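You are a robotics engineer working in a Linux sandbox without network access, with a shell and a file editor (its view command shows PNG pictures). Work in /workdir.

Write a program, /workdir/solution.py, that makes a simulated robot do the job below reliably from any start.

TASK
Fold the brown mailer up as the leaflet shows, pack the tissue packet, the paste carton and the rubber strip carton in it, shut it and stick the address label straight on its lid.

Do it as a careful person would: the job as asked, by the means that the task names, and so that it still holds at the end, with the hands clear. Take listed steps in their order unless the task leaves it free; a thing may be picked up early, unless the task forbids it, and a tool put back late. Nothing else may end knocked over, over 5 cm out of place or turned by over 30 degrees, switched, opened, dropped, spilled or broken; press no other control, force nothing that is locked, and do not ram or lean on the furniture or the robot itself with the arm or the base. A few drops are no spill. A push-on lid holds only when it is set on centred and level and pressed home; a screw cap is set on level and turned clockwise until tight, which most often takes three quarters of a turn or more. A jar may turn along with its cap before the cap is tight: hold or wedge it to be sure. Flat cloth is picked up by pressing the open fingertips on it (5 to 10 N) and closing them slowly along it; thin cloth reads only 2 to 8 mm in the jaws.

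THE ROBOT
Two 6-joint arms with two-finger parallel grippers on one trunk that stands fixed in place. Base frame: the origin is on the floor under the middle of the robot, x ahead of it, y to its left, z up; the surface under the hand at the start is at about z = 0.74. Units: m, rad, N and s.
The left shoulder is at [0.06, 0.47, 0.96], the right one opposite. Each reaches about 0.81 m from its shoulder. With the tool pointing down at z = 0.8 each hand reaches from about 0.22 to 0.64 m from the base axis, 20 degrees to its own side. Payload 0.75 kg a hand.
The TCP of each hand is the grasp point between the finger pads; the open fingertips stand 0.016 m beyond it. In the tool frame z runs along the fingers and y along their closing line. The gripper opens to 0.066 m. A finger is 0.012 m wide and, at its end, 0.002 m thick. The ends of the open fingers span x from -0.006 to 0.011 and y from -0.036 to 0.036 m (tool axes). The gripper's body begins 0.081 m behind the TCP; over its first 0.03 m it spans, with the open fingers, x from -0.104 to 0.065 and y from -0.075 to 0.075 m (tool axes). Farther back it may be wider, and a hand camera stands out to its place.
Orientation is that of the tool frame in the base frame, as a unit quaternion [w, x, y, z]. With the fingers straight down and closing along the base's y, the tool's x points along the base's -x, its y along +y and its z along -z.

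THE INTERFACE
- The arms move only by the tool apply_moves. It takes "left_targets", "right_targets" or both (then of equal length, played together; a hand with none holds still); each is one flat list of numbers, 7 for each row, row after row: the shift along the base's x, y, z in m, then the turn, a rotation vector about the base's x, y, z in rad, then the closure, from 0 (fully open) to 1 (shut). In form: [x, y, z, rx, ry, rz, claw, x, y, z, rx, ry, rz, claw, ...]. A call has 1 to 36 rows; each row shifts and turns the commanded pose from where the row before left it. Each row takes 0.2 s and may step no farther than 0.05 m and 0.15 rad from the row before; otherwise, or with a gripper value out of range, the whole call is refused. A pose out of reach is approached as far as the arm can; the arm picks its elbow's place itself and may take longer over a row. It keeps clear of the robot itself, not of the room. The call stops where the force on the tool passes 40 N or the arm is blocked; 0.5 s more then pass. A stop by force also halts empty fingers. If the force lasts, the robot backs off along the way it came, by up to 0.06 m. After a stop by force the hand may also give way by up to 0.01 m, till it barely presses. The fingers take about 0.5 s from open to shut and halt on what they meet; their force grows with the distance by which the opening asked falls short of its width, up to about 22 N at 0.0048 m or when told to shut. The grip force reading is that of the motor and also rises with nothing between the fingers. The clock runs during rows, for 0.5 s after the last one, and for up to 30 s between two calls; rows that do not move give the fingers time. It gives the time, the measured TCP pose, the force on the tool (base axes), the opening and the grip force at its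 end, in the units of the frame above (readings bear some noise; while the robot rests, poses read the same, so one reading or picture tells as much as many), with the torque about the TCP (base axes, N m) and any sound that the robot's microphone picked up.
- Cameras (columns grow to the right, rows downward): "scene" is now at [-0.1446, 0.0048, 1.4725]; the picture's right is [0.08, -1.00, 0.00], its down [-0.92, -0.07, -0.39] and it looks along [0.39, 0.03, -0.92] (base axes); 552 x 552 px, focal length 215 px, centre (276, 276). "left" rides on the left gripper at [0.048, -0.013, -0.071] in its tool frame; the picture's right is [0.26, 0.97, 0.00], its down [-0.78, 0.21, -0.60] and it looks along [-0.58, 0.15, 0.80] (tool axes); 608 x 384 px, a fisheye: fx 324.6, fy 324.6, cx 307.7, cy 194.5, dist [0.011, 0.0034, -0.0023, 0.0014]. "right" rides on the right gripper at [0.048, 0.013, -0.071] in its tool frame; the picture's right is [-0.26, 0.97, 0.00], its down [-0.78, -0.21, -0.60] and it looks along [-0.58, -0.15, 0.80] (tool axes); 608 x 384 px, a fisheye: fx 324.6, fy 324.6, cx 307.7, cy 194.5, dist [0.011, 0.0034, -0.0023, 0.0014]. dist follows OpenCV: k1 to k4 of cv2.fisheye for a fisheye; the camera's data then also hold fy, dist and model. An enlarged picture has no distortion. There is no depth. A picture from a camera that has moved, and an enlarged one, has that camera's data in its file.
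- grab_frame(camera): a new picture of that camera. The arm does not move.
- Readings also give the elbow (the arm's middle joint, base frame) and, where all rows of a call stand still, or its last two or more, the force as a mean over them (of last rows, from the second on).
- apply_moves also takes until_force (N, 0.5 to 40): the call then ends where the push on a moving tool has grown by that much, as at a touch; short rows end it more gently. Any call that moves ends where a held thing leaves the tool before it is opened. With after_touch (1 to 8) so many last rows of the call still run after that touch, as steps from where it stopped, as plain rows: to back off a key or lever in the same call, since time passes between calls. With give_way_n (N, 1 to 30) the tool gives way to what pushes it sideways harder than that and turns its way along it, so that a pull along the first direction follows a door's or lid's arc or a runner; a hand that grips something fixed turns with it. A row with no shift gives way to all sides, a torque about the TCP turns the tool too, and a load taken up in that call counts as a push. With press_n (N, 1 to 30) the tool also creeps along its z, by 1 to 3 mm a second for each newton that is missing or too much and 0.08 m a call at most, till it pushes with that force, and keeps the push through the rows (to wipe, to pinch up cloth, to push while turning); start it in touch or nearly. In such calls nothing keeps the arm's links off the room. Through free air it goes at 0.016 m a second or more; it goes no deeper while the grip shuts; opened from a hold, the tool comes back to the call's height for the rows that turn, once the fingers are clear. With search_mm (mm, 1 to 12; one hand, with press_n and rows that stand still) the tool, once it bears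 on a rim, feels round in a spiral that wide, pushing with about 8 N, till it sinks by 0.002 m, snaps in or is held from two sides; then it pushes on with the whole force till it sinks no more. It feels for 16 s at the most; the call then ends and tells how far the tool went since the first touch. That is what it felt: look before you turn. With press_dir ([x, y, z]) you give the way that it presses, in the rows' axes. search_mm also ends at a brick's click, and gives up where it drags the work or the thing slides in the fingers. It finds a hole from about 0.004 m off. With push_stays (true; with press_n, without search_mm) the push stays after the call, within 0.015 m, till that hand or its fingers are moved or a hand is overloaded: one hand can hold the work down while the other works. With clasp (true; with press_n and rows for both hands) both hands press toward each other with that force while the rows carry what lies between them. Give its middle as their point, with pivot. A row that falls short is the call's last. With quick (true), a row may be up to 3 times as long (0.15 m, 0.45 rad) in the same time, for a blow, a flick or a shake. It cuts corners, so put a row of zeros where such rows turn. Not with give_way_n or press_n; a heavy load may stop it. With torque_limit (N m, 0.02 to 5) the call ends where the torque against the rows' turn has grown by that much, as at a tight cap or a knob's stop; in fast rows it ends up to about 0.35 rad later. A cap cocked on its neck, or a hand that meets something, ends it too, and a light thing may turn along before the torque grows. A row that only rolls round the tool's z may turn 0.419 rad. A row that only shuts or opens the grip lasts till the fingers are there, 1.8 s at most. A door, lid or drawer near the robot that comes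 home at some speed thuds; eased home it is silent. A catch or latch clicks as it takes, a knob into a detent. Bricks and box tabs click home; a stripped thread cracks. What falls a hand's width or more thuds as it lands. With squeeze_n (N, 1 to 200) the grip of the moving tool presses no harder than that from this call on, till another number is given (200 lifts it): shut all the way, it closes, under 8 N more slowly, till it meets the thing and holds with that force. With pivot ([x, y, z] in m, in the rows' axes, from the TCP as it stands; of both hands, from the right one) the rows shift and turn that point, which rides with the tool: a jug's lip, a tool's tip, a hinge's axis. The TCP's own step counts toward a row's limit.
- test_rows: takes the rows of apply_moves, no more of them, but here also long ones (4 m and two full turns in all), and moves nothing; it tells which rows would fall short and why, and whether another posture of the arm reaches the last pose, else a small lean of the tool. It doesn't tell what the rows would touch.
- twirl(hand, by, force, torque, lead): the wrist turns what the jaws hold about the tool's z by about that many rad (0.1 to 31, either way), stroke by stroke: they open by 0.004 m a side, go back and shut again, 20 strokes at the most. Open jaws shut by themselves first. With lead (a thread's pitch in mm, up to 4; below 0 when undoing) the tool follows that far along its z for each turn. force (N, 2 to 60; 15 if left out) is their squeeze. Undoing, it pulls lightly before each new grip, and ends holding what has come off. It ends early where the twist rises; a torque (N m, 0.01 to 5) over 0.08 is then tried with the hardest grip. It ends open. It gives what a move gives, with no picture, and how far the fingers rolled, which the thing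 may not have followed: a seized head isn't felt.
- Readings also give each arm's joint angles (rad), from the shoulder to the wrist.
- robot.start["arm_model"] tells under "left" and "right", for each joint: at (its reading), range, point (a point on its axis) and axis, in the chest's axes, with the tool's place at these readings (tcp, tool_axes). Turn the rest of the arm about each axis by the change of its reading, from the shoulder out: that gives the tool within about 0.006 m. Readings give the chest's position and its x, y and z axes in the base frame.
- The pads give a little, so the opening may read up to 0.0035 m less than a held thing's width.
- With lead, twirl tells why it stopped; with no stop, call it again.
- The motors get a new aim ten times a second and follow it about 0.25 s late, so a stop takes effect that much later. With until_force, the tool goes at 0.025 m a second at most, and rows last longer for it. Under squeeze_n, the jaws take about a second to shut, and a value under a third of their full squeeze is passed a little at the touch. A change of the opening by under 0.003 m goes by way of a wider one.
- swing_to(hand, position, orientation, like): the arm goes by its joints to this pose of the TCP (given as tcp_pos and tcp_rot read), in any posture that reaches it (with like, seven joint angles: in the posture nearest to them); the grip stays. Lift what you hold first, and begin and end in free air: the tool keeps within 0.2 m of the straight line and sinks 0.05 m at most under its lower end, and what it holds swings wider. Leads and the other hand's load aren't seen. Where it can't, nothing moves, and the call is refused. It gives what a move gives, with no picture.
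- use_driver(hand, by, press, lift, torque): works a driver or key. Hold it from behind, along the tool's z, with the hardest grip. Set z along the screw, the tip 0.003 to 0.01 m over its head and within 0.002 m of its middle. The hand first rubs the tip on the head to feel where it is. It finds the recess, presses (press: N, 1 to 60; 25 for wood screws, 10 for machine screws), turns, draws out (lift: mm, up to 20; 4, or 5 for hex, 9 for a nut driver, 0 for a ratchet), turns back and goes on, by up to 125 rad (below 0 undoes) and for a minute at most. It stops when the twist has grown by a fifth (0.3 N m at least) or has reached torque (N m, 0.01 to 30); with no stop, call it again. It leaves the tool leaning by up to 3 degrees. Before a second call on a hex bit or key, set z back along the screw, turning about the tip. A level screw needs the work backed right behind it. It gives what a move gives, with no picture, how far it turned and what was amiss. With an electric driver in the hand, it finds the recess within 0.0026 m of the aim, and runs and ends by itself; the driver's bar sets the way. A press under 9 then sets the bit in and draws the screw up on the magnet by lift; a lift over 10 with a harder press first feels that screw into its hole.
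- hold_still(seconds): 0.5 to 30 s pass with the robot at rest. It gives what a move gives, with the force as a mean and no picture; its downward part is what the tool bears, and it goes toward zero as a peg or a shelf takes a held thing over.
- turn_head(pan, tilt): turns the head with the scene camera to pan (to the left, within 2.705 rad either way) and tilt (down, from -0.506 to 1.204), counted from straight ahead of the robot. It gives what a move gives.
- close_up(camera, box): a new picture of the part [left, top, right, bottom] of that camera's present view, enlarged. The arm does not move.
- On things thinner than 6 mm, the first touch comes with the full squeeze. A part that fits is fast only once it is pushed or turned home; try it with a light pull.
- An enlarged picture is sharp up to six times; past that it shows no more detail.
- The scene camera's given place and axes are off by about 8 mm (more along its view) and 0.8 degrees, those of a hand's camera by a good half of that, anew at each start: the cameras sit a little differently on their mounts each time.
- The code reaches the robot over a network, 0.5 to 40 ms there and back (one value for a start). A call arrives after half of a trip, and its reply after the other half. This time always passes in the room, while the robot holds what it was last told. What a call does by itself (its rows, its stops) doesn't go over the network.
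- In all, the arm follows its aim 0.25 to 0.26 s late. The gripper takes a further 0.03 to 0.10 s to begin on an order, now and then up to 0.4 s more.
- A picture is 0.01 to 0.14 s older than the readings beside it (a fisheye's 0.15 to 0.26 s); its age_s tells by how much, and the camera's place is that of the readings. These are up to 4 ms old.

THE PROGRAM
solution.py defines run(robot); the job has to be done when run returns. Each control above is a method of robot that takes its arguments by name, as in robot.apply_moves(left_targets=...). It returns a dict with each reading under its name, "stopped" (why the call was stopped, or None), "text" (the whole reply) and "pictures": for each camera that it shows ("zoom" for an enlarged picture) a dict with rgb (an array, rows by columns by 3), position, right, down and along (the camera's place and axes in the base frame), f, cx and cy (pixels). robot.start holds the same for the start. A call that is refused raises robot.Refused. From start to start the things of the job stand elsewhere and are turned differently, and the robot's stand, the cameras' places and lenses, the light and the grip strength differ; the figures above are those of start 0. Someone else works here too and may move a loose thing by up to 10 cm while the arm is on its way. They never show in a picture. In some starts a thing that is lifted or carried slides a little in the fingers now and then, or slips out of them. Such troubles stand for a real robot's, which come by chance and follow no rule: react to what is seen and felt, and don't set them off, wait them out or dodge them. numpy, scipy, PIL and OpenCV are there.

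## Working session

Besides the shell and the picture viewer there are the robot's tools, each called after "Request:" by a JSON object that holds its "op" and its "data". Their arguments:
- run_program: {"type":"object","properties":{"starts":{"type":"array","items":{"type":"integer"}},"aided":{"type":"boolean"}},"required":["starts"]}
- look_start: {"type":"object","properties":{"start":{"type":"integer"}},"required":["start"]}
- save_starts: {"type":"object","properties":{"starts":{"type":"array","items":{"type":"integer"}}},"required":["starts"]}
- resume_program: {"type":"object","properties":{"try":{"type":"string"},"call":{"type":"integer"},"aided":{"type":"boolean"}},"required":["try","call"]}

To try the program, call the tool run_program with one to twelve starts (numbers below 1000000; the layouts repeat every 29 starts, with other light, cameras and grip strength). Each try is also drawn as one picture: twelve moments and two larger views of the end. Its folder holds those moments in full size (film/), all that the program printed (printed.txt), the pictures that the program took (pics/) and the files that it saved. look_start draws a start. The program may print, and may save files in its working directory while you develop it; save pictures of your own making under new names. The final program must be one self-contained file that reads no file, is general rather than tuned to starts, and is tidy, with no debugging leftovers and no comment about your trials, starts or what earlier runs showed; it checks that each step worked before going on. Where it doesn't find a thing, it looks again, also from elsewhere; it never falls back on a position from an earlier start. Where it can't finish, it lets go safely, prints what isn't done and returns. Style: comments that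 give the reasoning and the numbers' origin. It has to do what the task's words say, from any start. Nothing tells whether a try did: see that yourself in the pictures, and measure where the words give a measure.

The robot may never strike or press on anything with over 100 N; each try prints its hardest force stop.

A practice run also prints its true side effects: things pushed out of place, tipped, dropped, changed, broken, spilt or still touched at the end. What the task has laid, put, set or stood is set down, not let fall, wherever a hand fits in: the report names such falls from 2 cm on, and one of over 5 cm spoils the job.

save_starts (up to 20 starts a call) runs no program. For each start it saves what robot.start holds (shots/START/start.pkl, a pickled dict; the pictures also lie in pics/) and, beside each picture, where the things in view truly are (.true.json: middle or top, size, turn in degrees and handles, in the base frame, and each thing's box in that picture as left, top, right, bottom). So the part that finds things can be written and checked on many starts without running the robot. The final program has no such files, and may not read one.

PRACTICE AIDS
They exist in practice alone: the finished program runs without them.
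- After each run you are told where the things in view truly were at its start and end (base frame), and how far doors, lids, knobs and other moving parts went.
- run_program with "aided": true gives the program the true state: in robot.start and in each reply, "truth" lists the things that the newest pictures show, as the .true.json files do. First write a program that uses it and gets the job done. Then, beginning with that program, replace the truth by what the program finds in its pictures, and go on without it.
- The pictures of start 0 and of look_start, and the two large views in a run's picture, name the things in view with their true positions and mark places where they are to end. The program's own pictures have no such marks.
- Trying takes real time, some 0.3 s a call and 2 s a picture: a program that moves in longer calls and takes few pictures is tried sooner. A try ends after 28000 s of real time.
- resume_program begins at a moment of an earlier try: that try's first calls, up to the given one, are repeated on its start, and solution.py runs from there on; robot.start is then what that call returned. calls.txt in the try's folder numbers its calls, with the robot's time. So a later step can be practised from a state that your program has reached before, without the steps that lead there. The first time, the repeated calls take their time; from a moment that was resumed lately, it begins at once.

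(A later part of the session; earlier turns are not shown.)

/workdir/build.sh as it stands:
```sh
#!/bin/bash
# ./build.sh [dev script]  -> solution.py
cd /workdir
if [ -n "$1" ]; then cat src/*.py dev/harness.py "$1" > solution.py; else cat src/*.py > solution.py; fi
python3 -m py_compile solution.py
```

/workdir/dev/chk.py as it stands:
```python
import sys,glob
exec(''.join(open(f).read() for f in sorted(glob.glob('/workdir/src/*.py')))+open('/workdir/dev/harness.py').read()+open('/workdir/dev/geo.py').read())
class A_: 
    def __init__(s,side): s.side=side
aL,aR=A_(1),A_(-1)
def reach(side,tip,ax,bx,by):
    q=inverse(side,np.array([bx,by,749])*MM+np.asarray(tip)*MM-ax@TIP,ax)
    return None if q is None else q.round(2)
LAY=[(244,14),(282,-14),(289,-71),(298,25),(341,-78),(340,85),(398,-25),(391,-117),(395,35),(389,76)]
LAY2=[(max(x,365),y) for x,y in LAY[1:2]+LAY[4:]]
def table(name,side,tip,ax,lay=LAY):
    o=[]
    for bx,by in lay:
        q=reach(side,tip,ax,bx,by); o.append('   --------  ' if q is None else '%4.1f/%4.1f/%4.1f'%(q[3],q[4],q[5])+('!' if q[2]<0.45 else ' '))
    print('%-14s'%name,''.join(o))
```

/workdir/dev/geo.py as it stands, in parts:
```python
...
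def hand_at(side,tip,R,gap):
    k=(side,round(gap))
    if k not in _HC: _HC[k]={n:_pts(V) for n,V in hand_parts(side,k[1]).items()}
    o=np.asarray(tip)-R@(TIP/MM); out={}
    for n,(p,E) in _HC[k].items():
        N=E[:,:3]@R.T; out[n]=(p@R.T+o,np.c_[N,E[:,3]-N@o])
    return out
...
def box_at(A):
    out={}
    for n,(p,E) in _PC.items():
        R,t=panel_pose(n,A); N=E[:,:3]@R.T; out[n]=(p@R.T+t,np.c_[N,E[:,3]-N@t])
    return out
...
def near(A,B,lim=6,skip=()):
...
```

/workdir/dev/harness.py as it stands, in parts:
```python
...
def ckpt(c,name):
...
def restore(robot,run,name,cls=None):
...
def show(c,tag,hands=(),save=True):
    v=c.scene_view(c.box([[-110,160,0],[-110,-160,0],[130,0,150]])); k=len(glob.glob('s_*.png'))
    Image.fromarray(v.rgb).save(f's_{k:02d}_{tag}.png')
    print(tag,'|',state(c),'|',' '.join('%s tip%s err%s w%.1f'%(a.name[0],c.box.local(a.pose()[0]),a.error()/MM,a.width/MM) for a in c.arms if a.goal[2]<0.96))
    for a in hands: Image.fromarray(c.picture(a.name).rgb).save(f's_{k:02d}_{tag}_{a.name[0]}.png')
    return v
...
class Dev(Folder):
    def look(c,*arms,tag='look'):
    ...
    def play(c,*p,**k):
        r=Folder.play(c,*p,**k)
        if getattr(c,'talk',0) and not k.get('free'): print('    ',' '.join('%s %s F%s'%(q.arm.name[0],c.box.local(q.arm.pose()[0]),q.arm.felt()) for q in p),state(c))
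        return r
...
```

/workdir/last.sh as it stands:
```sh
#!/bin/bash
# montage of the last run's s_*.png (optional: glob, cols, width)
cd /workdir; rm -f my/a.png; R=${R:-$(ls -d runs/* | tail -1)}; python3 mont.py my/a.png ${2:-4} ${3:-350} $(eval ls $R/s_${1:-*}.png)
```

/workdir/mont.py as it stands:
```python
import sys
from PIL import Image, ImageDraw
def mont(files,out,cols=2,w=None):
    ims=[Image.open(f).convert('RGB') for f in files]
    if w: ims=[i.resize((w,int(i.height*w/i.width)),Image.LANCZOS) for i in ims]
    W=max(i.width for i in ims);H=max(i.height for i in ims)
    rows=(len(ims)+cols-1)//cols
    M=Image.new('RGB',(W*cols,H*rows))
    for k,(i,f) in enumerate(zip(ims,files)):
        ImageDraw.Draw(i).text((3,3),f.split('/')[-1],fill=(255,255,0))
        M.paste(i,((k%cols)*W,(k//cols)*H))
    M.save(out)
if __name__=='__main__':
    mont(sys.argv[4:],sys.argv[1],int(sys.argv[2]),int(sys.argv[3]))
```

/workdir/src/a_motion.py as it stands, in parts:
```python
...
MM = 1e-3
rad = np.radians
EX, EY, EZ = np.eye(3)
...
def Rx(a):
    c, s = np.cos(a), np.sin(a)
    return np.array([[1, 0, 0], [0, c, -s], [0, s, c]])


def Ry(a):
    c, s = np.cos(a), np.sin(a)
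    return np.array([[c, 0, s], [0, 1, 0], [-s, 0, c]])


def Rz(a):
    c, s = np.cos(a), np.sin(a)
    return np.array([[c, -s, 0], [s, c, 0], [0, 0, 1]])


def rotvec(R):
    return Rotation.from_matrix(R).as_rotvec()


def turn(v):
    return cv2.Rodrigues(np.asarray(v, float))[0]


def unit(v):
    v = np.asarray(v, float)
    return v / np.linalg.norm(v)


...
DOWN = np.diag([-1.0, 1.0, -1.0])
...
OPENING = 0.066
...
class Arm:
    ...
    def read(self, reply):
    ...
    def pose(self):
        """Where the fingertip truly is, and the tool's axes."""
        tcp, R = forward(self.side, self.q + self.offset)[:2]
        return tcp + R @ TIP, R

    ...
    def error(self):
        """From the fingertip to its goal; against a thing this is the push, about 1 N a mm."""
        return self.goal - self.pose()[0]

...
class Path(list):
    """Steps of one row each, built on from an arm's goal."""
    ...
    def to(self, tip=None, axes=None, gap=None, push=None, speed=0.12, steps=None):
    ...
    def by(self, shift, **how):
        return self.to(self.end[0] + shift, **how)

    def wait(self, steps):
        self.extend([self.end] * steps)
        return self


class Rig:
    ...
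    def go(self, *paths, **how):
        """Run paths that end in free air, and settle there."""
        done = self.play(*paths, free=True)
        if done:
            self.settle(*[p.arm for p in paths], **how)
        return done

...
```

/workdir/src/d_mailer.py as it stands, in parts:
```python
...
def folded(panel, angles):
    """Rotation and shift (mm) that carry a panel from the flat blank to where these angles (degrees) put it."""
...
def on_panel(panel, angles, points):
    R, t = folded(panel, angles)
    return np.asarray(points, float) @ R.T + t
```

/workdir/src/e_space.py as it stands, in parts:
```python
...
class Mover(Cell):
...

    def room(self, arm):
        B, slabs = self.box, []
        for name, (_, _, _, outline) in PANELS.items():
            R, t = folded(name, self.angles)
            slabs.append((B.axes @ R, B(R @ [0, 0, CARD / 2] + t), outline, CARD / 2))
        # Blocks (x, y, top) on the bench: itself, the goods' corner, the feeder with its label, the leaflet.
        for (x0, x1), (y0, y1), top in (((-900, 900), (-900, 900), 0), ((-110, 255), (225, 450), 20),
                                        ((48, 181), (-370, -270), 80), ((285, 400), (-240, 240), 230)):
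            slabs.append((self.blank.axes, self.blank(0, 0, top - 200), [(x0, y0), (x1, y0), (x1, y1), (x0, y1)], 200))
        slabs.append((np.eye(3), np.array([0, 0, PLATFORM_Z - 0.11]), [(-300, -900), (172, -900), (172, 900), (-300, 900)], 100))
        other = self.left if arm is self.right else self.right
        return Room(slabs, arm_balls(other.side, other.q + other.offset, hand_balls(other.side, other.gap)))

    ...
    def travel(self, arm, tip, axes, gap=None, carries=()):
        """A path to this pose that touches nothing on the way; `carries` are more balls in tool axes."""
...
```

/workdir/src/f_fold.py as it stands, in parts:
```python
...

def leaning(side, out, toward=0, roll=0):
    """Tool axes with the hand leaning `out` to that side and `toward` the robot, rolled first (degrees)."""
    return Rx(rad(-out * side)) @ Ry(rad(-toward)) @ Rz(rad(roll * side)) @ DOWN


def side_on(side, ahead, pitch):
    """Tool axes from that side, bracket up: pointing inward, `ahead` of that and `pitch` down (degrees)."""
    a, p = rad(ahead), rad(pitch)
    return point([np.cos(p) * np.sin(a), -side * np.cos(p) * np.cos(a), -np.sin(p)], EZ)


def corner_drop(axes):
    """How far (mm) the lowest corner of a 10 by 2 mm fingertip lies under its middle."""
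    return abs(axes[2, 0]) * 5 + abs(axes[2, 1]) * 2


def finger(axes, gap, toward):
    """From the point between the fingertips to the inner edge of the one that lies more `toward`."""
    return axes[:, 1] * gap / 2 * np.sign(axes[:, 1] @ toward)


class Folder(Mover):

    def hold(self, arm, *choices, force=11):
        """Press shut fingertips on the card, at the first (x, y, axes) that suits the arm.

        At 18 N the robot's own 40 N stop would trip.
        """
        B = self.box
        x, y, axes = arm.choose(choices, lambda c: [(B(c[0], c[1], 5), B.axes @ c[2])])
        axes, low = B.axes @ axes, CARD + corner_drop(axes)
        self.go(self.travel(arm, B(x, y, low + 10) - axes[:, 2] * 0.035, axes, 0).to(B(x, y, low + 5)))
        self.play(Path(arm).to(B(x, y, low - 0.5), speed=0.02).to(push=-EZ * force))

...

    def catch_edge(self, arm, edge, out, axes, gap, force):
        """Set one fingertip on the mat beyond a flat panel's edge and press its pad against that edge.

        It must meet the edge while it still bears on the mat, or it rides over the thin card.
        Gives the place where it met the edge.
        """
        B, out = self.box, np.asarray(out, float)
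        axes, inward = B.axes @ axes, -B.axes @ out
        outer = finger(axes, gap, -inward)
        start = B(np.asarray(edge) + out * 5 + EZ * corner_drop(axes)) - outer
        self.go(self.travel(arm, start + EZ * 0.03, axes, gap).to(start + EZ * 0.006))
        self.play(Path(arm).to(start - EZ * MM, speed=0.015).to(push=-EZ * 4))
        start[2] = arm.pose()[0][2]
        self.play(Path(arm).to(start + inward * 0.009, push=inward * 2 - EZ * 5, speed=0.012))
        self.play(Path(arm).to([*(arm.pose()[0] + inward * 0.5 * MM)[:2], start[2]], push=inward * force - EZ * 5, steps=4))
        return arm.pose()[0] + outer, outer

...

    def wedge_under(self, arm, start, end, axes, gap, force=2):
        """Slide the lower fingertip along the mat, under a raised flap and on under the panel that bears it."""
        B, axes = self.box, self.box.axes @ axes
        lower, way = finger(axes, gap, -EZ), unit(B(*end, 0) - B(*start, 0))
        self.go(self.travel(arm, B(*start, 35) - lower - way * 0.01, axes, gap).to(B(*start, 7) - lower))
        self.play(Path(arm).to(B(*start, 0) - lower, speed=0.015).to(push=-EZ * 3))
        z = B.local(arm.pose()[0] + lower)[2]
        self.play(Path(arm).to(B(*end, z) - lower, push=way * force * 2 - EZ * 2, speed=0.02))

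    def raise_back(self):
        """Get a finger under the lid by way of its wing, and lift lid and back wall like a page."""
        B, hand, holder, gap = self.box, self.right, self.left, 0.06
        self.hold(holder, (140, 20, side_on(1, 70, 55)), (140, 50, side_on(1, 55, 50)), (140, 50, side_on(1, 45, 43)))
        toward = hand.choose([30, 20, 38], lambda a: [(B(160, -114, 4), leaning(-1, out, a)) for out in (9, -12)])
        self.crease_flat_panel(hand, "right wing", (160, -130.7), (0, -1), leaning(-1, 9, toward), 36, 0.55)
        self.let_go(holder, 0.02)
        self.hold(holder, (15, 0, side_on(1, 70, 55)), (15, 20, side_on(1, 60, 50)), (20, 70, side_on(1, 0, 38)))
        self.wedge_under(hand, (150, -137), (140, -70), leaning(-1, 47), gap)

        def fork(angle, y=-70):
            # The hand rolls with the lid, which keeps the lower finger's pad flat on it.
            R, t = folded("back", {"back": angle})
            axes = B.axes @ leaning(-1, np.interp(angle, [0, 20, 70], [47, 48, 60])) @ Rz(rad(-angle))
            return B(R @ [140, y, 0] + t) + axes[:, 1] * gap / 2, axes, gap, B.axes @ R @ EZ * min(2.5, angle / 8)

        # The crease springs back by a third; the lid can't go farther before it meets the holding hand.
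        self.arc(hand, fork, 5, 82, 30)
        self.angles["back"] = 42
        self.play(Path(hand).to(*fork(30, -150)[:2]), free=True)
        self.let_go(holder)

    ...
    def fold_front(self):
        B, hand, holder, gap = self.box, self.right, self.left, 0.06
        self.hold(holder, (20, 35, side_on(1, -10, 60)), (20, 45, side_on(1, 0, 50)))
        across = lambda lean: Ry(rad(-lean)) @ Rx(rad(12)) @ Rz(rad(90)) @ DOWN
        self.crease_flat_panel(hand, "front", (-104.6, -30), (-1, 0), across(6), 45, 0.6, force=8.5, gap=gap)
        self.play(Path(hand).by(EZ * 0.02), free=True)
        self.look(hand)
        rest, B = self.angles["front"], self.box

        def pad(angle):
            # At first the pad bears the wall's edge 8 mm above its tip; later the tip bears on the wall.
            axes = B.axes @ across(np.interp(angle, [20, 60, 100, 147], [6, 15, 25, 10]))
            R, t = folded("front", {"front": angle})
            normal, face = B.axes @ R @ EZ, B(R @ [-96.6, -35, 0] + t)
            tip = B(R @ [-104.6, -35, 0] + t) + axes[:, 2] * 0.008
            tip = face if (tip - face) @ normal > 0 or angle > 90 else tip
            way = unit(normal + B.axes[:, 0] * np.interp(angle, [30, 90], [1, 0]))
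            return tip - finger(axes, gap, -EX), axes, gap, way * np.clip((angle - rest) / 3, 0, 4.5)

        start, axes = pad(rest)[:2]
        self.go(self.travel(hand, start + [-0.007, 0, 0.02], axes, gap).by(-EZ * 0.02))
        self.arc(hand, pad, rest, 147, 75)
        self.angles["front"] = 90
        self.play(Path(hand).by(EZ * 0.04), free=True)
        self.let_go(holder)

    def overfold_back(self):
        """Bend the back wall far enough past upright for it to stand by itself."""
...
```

Request:
{"op": "resume_program", "data": {"try": "041_start13", "call": 72, "aided": true}}

```text
start 13: the program ran to its end; ended at 192 s after 30 calls; force stops 0; side effects: parcel is still touched; picture: runs/042_start13/film.png
truly, at the start (base frame, m): brown mailer middle [0.341, -0.026, 0.75], turned -90.0 degrees; tissue packet middle [0.413, 0.273, 0.757], turned 120.0 degrees; brown mailer inside top [0.345, -0.026, 0.752], turned -90.0 degrees; paste carton middle [0.302, 0.379, 0.758], turned -155.0 degrees; rubber strip carton middle [0.531, 0.151, 0.757], turned -98.0 degrees; address label middle [0.411, -0.346, 0.824], turned -90.0 degrees; brown mailer right outer wall middle [0.34, -0.148, 0.75], turned to 0.0 degrees (shut 90.0, open 0.0); brown mailer right back ear middle [0.415, -0.137, 0.75], turned to 0.0 degrees (shut 90.0, open 0.0); brown mailer right wall top middle [0.339, -0.181, 0.75], turned to -0.0 degrees (shut 90.0, open 0.0); brown mailer right front ear middle [0.265, -0.136, 0.75], turned to -0.0 degrees (shut 90.0, open 0.0); brown mailer back wall middle [0.417, -0.026, 0.75], turned to -0.0 degrees (shut 90.0, open 0.0); brown mailer front wall middle [0.264, -0.025, 0.75], turned to 0.0 degrees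 (shut 90.0, open 0.0); packing board middle [0.413, -0.026, 0.744], turned -90.0 degrees; brown mailer right inner wall middle [0.339, -0.212, 0.75], turned to -0.0 degrees (shut 90.0, open 0.0); brown mailer left inner wall middle [0.342, 0.16, 0.75], turned to -0.0 degrees (shut 90.0, open 0.0); brown mailer left wall top middle [0.342, 0.129, 0.75], turned to -0.0 degrees (shut 90.0, open 0.0)
truly, at the end (base frame, m): brown mailer middle [0.377, -0.026, 0.75], turned -87.0 degrees; tissue packet middle [0.413, 0.273, 0.757], turned 120.0 degrees; brown mailer inside top [0.38, -0.026, 0.752], turned -87.0 degrees; paste carton middle [0.302, 0.38, 0.758], turned -155.0 degrees; rubber strip carton middle [0.531, 0.151, 0.757], turned -98.0 degrees; address label middle [0.411, -0.346, 0.824], turned -90.0 degrees; brown mailer front wall middle [0.3, -0.03, 0.75], turned to -0.0 degrees (shut 90.0, open 0.0); packing board middle [0.413, -0.026, 0.744], turned -90.0 degrees; brown mailer back wall middle [0.447, -0.022, 0.769], turned to 38.4 degrees (shut 90.0, open 0.0); brown mailer left back ear middle [0.44, 0.088, 0.768], turned to 0.2 degrees (shut 90.0, open 0.0); brown mailer right front ear middle [0.307, -0.14, 0.751], turned to 0.0 degrees (shut 90.0, open 0.0); brown mailer left outer wall middle [0.37, 0.096, 0.75], turned to 0.1 degrees (shut 90.0, open 0.0); brown mailer right outer wall middle [0.383, -0.148, 0.75], turned to 0.0 degrees (shut 90.0, open 0.0); brown mailer left wall top middle [0.369, 0.129, 0.751], turned to -0.0 degrees (shut 90.0, open 0.0); brown mailer left front ear middle [0.296, 0.081, 0.75], turned to 0.0 degrees (shut 90.0, open 0.0); brown mailer lid middle [0.505, -0.019, 0.815], turned to 0.3 degrees (shut 90.0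, open 0.0)
truly, parts that move: brown mailer right outer wall turns from 90 (shut) to 0 (open) degrees: 0 at the start, 0 to 0 on the way, 0 at the end; brown mailer right back ear turns from 90 (shut) to 0 (open) degrees: 0 at the start, 0 to 0.2 on the way, 0.2 at the end; brown mailer right wall top turns from 90 (shut) to 0 (open) degrees: -0 at the start, -0 to -0 on the way, 0 at the end; brown mailer right front ear turns from 90 (shut) to 0 (open) degrees: -0 at the start, -0 to -0 on the way, 0 at the end; brown mailer back wall turns from 90 (shut) to 0 (open) degrees: -0 at the start, -0 to 82.7 on the way, 38.4 at the end; brown mailer front wall turns from 90 (shut) to 0 (open) degrees: 0 at the start, 0 to 13.9 on the way, -0 at the end; brown mailer right inner wall turns from 90 (shut) to 0 (open) degrees: -0 at the start, -0 to -0 on the way, 0 at the end; brown mailer left inner wall turns from 90 (shut) to 0 (open) degrees: -0 at the start, -0 to -0 on the way, -0 at the end
     l [21.2 36.1  4.1] F[ -0.9   0.3 -10.1] B=38 box[28.  6.  1.] yaw1 tilt0
     r [-79.6 -30.9   3.9] F[-0.6  0.1 -3.8] B=38 box[28.  6.  1.] yaw1 tilt0
     r [-74.2 -29.4   4. ] F[ 4.3  0.9 -6.3] B=38 box[28.  6.  1.] yaw1 tilt0
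     r [-72.7 -29.6   4.4] F[ 8.7  1.8 -6.4] B=38 box[28.  6.  1.] yaw1 tilt0
[-104.1  -29.5    1.1] 0.063 [-11.5   0.5   0.7]
3 [-103.   -29.8    1.2] [ 8.4  1.1 -3.7] [-11.7   1.1  -5.2] 0.2
1.5 [-102.3  -30.2    1.1] [ 7.7  1.5 -2.2] [-8.9  2.6 -5.3] 0.4
0 [-102.1  -30.3    1.5] [ 7.9  1.4 -0.9] [-9.8  2.1 -7.5] 0.7
   2.5 [-101.7  -31.     4.1] [ 7.   0.7 -0. ] [-17.9 -11.8   2.5] 3.0
   5.0 [-100.9  -31.4    5.6] [5.7 0.8 0.8] [-18.9 -13.7   2.9] 4.5
   7.5 [-100.2  -31.2    7.7] [ 6.1 -0.7  1.1] [-18.2 -13.6   2.6] 6.8
   10.0 [-99.8 -31.7   9.4] [ 4.5 -1.2  2.9] [-18.2 -13.7   2.4] 8.4
   12.5 [-99.1 -31.8  11.2] [ 5.2 -0.   1.7] [-18.6 -13.8   2.3] 10.2
   15.0 [-98.3 -32.1  13. ] [ 4.7 -2.4  3.2] [-18.7 -13.9   2.1] 12.1
   17.5 [-97.2 -33.2  14.8] [ 4.5 -1.6  3. ] [-18.1 -12.8   2. ] 13.9
   20.0 [-82.5 -34.5  19.3] [-1.7 -2.   3.1] [-8.5 -9.3  2.1] -0.0
```

```bash
cd /workdir; ./last.sh '*' 4 330
```

```text
(no output)
```

View /workdir/my/a.png

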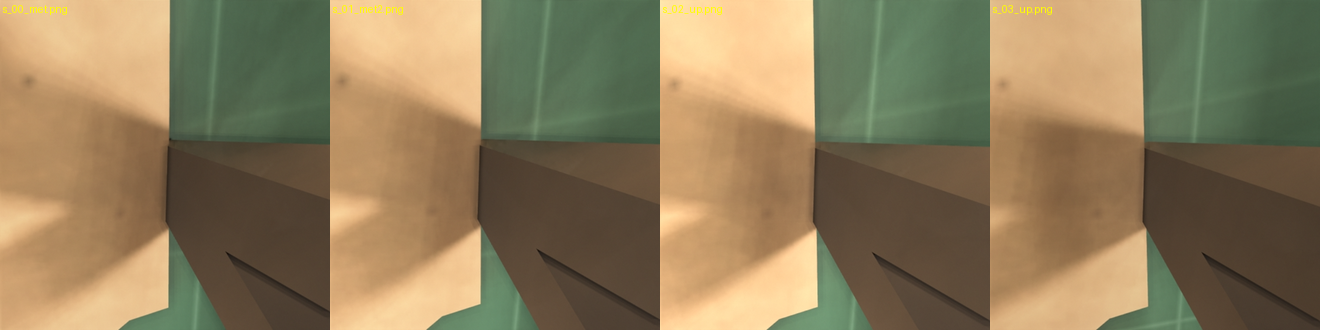

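```bash
cd /workdir; python3 - <<'EOF'
p='/workdir/src/f_fold.py'; t=open(p).read()
a=t.index('    def catch_edge'); b=t.index('    def wedge_under')
t=t[:a]+'''    def other(self, arm):
        return self.left if arm is self.right else self.right

    def catch_edge(self, arm, edge, out, axes, gap, force):
        """Set one fingertip on the mat beyond a flat panel's edge and press its pad against that edge.

        It must meet the edge while it still bears on the mat, or it rides over the thin card.
        The holding hand leans against the push, so that the blank stays where it is.
        """
        B, holder = self.box, self.other(arm)
        inward, outer = -B.axes @ out, finger(axes, gap, B.axes @ out)
        start = B(edge + out * 6 + EZ * corner_drop(axes)) - outer
        self.go(self.travel(arm, start + EZ * 0.03, axes, gap).to(start + EZ * 0.006))
        self.play(Path(arm).to(start - EZ * MM, speed=0.015).to(push=-EZ * 3))
        start[2] = arm.pose()[0][2]
        self.play(Path(arm).to(start + inward * 0.008, push=inward * 3 - EZ * 3.5, speed=0.012))
        for _ in range(4):
            was = (arm.pose()[0] - start) @ inward
            self.play(Path(arm).to(start + inward * was, push=inward * force - EZ * 3.5, steps=3),
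                      Path(holder).to(push=-inward * force * 0.45 - EZ * HOLD, steps=3))
            if (arm.pose()[0] - start) @ inward < was + 0.7 * MM:
                break
        return arm.pose()[0] + outer, outer

    def crease_flat_panel(self, arm, panel, edge, out, axes, top, follow, force=5.5, gap=0.034):
        """Bend a flat panel up by its edge to `top` degrees, so that a finger fits under it afterward.

        Only friction (0.65) lifts the edge, and only while the pad is within 30 degrees of square
        to it, so the hand turns by `follow` of the panel's angle. False if the edge slipped off.
        """
        B, edge, out = self.box, np.r_[edge, 0], unit([*out, 0])
        met, outer = self.catch_edge(arm, edge, out, B.axes @ axes, gap, force)
        self.play(Path(arm).to(met - outer, push=B.axes @ out * -force - EZ * 0.5, steps=4))
        given, held = 0, True
        for angles in np.array_split(np.linspace(0, top, int(top / 2.5) + 1), [1, 4, 8, 13]):
            path = Path(arm)
            for angle in angles:
                R, t = folded(panel, {panel: angle})
                spin, inward = B.axes @ turn(rotvec(R) * follow) @ B.axes.T, -B.axes @ R @ out
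                path.to(met + B.axes @ (R @ edge + t - edge) * MM - spin @ outer + inward * given, spin @ B.axes @ axes,
                        push=B.axes @ R @ EZ * min(angle / 15, 1) * force * 0.3 + inward * force, steps=1)
            self.play(path)
            # What the card and the arms give is taken up, to keep the push; a jump means a slip.
            gave = -arm.error() @ inward
            given += gave
            held = gave < force * 0.6 * MM
            if not held:
                break
        self.angles[panel] = max(0, angle - 20)
        self.play(Path(arm).wait(8 * held).by(-inward * 0.012, push=0, speed=0.04),
                  Path(self.other(arm)).wait(8 * held).to(push=-EZ * HOLD, steps=2))
        return held

'''+t[b:]
t=t.replace("def hold(self, arm, *choices, force=11):","def hold(self, arm, *choices):").replace("to(push=-EZ * force))","to(push=-EZ * HOLD))")
t=t.replace('''        """Press shut fingertips on the card, at the first (x, y, axes) that suits the arm.

        At 18 N the robot's own 40 N stop would trip.
        """''','''        """Press shut fingertips on the card, at the first (x, y, axes) that suits the arm."""''')
t=t.replace('''folding

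def leaning''','''folding

HOLD = 11      # N on the card; with the joints' friction, 18 N would read as 40 N and stop the robot


def leaning''')
t=t.replace('''self.box, self.right, self.left, 0.06
        self.hold(holder, (20, 35, side_on(1, -10, 60)), (20, 45, side_on(1, 0, 50)))
        across = lambda lean: Ry(rad(-lean)) @ Rx(rad(12))''','''self.box, self.right, self.left, OPENING
        self.hold(holder, (5, 18, side_on(1, 0, 42)))
        across = lambda lean: Ry(rad(-lean)) @ Rx(rad(15))''').replace("(-104.6, -30), (-1, 0), across(6), 45, 0.6, force=8.5, gap=gap)","(-104.6, -25), (-1, 0), across(6), 45, 0.7, force=9, gap=gap)")
t=t.replace("        self.play(Path(hand).by(EZ * 0.02), free=True)\n        self.look(hand)","        self.look(hand)")
open(p,'w').write(t)
p='/workdir/src/e_space.py'; t=open(p).read()
t=t.replace("        other = self.left if arm is self.right else self.right\n","        other = self.other(arm)\n")
t=t.replace("    def room(self, arm):","    def other(self, arm):\n        return self.left if arm is self.right else self.right\n\n    def room(self, arm):")
open(p,'w').write(t)
p='/workdir/src/f_fold.py'; t=open(p).read()
t=t.replace("    def other(self, arm):\n        return self.left if arm is self.right else self.right\n\n","")
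open(p,'w').write(t)
EOF
cat > dev/e6.py <<'EOF'
def run(robot):
    c=restore(robot,'041','pushed',Dev); L,R=c.left,c.right
    c.talk=1
    c.fold_front(); c.look(tag='front'); show(c,'front'); ckpt(c,'front')
    c.overfold_back(); c.look(tag='back'); show(c,'back'); ckpt(c,'back')
EOF
./build.sh dev/e6.py
```

```text
(no output)
```

Request:
{"op": "resume_program", "data": {"try": "041_start13", "call": 72, "aided": true}}

```text
start 13: the program ran to its end; ended at 292 s after 53 calls; force stops 0; side effects: none; picture: runs/043_start13/film.png
truly, at the start (base frame, m): brown mailer middle [0.341, -0.026, 0.75], turned -90.0 degrees; tissue packet middle [0.413, 0.273, 0.757], turned 120.0 degrees; brown mailer inside top [0.345, -0.026, 0.752], turned -90.0 degrees; paste carton middle [0.302, 0.379, 0.758], turned -155.0 degrees; rubber strip carton middle [0.531, 0.151, 0.757], turned -98.0 degrees; address label middle [0.411, -0.346, 0.824], turned -90.0 degrees; brown mailer right outer wall middle [0.34, -0.148, 0.75], turned to 0.0 degrees (shut 90.0, open 0.0); brown mailer right back ear middle [0.415, -0.137, 0.75], turned to 0.0 degrees (shut 90.0, open 0.0); brown mailer right wall top middle [0.339, -0.181, 0.75], turned to -0.0 degrees (shut 90.0, open 0.0); brown mailer right front ear middle [0.265, -0.136, 0.75], turned to -0.0 degrees (shut 90.0, open 0.0); brown mailer back wall middle [0.417, -0.026, 0.75], turned to -0.0 degrees (shut 90.0, open 0.0); brown mailer front wall middle [0.264, -0.025, 0.75], turned to 0.0 degrees (shut 90.0, open 0.0); packing board middle [0.413, -0.026, 0.744], turned -90.0 degrees; brown mailer right inner wall middle [0.339, -0.212, 0.75], turned to -0.0 degrees (shut 90.0,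 open 0.0); brown mailer left inner wall middle [0.342, 0.16, 0.75], turned to -0.0 degrees (shut 90.0, open 0.0); brown mailer left wall top middle [0.342, 0.129, 0.75], turned to -0.0 degrees (shut 90.0, open 0.0)
truly, at the end (base frame, m): brown mailer middle [0.373, -0.028, 0.75], turned -89.0 degrees; tissue packet middle [0.413, 0.273, 0.757], turned 120.0 degrees; brown mailer inside top [0.377, -0.028, 0.752], turned -89.0 degrees; paste carton middle [0.302, 0.38, 0.758], turned -155.0 degrees; rubber strip carton middle [0.531, 0.151, 0.757], turned -98.0 degrees; address label middle [0.411, -0.346, 0.824], turned -90.0 degrees; label feeder middle [0.471, -0.347, 0.786], turned -90.0 degrees; brown mailer right inner wall middle [0.375, -0.214, 0.751], turned to -0.0 degrees (shut 90.0, open 0.0); bare wing panel middle [0.389, -0.645, 0.753], turned 90.0 degrees; brown mailer right wall top middle [0.375, -0.183, 0.751], turned to 0.1 degrees (shut 90.0, open 0.0); brown mailer right lid wing middle [0.425, -0.129, 0.854], turned to 17.9 degrees (shut 90.0, open 0.0); brown mailer right front ear middle [0.3, -0.139, 0.753], turned to 0.0 degrees (shut 90.0, open 0.0); brown mailer right outer wall middle [0.375, -0.151, 0.751], turned to 0.0 degrees (shut 90.0, open 0.0); brown mailer left inner wall middle [0.371, 0.158, 0.751], turned to 0.0 degrees (shut 90.0, open 0.0); brown mailer right back ear middle [0.427, -0.138, 0.778], turned to -1.2 degrees (shut 90.0, open 0.0); bare tail panel middle [0.39, -0.72, 0.753], turned -90.0 degrees
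truly, parts that move: brown mailer right outer wall turns from 90 (shut) to 0 (open) degrees: 0 at the start, 0 to 0.1 on the way, 0 at the end; brown mailer right back ear turns from 90 (shut) to 0 (open) degrees: 0 at the start, -1.2 to 0.2 on the way, -1.2 at the end; brown mailer right wall top turns from 90 (shut) to 0 (open) degrees: -0 at the start, -0 to 0.1 on the way, 0.1 at the end; brown mailer right front ear turns from 90 (shut) to 0 (open) degrees: -0 at the start, -0 to -0 on the way, 0 at the end; brown mailer back wall turns from 90 (shut) to 0 (open) degrees: -0 at the start, -0 to 80.9 on the way, 80.9 at the end; brown mailer front wall turns from 90 (shut) to 0 (open) degrees: 0 at the start, 0 to 17.5 on the way, 5.3 at the end; brown mailer right inner wall turns from 90 (shut) to 0 (open) degrees: -0 at the start, -0 to -0 on the way, -0 at the end; brown mailer left inner wall turns from 90 (shut) to 0 (open) degrees: -0 at the start, -0 to -0 on the way, 0 at the end
     l [ 6.6 18.4  5.2] F[-1.8  2.1 -9.4] B=38 box[28.  6.  1.] yaw1 tilt0
     r [-78.1 -25.8   4.5] F[ 1.5  2.6 -5.4] B=38 box[28.  6.  1.] yaw1 tilt0
     r [-71.3 -24.5   4.2] F[ 5.   1.1 -4.9] B=38 box[28.  6.  1.] yaw1 tilt0
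     r [-70.8 -24.8   4.8] F[ 9.8  1.9 -5.2] l [-3.6 13.3  5.6] F[ -1.5   2.4 -11.6] B=38 box[29.  6.  1.] yaw1 tilt0
     r [-70.  -24.8   5. ] F[ 8.8  1.1 -1.1] B=38 box[29.  6.  1.] yaw1 tilt0
     r [-69.9 -24.8   5.2] F[ 8.5  0.8 -0.3] B=38 box[29.  6.  1.] yaw1 tilt0
     r [-69.  -24.7   9.7] F[ 9.   0.9 -0.3] F=8 B=38 box[30.  6.  1.] yaw1 tilt0
     r [-67.  -24.6  15. ] F[ 8.6 -1.3  0.9] F=18 B=38 box[30.  6.  1.] yaw1 tilt0
     r [-61.9 -22.   21.3] F[ 6.5 -2.2  2.8] F=4 B=38 box[30.  6.  1.] yaw1 tilt0
     r [-61.8 -16.   30.2] F[ 9.3 -2.8  1.3] F=4 B=38 box[30.  6.  1.] yaw1 tilt0
     r [-76.4 -17.8  35.6] F[ 4.7 -2.1  2.8] l [22.6 26.9  5.6] F[ -6.4  -1.7 -11. ] F=4 B=38 box[30.  6.  1.] yaw1 tilt0
look F=4 B=38 box[30.  6.  1.] yaw1 tilt0
     r [-39.8 -37.9  38.6] F[ 0.2 -4.3 10.4] F=5 B=38 box[36.  5.  1.] yaw3 tilt0
front box[36.  5.  1.] yaw3 tilt0
front | box[36.  5.  1.] yaw3 tilt0 | 
CKPT front call 109 t=240.4
     l [  1.7 143.5   5.8] F[ -2.2   1.9 -10. ] F=5 B=38 lt=1 box[36.  5.  1.] yaw3 tilt0
     r [ 92.3 -45.4 135.9] F[ 1.9  2.4 -0.4] B=81 Lid=9 lfe=1 lbe=-1 lt=2 rw=18 box[29.  4.  1.] yaw1 tilt0
back rbe=-1 rw=18 box[29.  4.  1.] yaw1 tilt0
back | rbe=-1 rw=18 box[29.  4.  1.] yaw1 tilt0 | 
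CKPT back call 125 t=292.2
```

```bash
cd /workdir; cat > /tmp/p1.py <<'EOF'
exec(open('/workdir/dev/chk.py').read())
def pose(f,side_lean,y,lean=6,follow=0.7):
    ax=Ry(rad(follow*f-lean))@Rx(rad(side_lean))@Rz(rad(90))@DOWN
    e=on_panel('front',{'front':f},[-104.6,y,0.5]); return e-finger(ax,66,-EX),ax
def pad(f,sl,y):
    ax=Ry(rad(-np.interp(f,[20,60,100,147],[6,15,25,10])))@Rx(rad(sl))@Rz(rad(90))@DOWN
    return on_panel('front',{'front':f},[-96.6,y,0])-finger(ax,66,-EX),ax
for name,H,sl,y in(('old',hand_at(1,(5,18,5),side_on(1,0,42),0),15,-25),('a',hand_at(1,(10,30,5),side_on(1,0,42),0),30,-25),('b',hand_at(1,(10,40,5),side_on(1,0,45),0),25,-25),('c',hand_at(1,(10,40,5),side_on(1,-15,45),0),25,-30)):
    print(name,near(H,box_at({'B':38}),5))
    for f in(0,20,45):
        t,ax=pose(f,sl,y); W=hand_at(-1,t,ax,66); print('  ',f,near(W,H,20),'|',near(W,box_at({'B':38,'F':f}),3))
    for f in(60,100,147):
        t,ax=pad(f,sl,y-10); W=hand_at(-1,t,ax,66); print('  ',f,near(W,H,20),'|',near(W,box_at({'B':38,'F':f}),3),'|',near(H,box_at({'B':38,'F':f}),3))
EOF
python3 /tmp/p1.py; ls runs/043*/film | tr '\n' ' '
```

```text
old f+/floor:-1 f-/floor:-1
   0  | f+/F:0
   20 d405/d405:8 | f+/F:0
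   45 d405/d405:-13 | f+/F:0
   60  | f+/F:-2 | f+/floor:-1 f-/floor:-1
   100  | f+/F:-1 | f+/floor:-1 f-/floor:-1 rail/lfe:0 rail/F:1
   147 d405/d405:-8 | f+/F:-1 | f-/F:-6 eye/lfe:-2 f+/floor:-1 f-/floor:-1
a f+/floor:-1 f-/floor:-1
   0  | f+/F:0 f-/floor:2
   20  | f+/F:0
   45  | f+/F:0
   60  | f+/F:-2 | f+/floor:-1 f-/floor:-1
   100  | f+/F:-1 | f+/floor:-1 f-/floor:-1 rail/lfe:0
   147  | f+/F:-1 | f-/F:-7 f-/lfe:-3 f+/floor:-1 f-/floor:-1 eye/lfe:1
b f+/floor:-1 f-/floor:-1
   0  | f+/F:0 f-/floor:3
   20 d405/d405:16 | f+/F:0
   45 d405/d405:13 | f+/F:0
   60  | f+/F:-2 | f+/floor:-1 f-/floor:-1
   100  | f+/F:-1 | f+/floor:-1 f-/floor:-1
   147  | f+/F:-1 | f-/F:-7 f-/lfe:-4 f+/floor:-1 f-/floor:-1
c f+/floor:-1 f-/floor:-1
   0  | f+/F:0 f-/floor:3
   20  | f+/F:0
   45 d405/d405:14 | f+/F:0
   60  | f+/F:-2 | f+/floor:-1 f-/floor:-1
   100  | f+/F:-1 | f+/floor:-1 f-/floor:-1
   147  | f+/F:-1 | f+/floor:-1 f-/F:-1 f-/floor:-1 f-/lfe:1
00_145s.png 01_154s.png 02_172s.png 03_183s.png 04_193s.png 05_211s.png 06_226s.png 07_239s.png 08_256s.png 09_272s.png 10_291s.png 11_292s.png 
```

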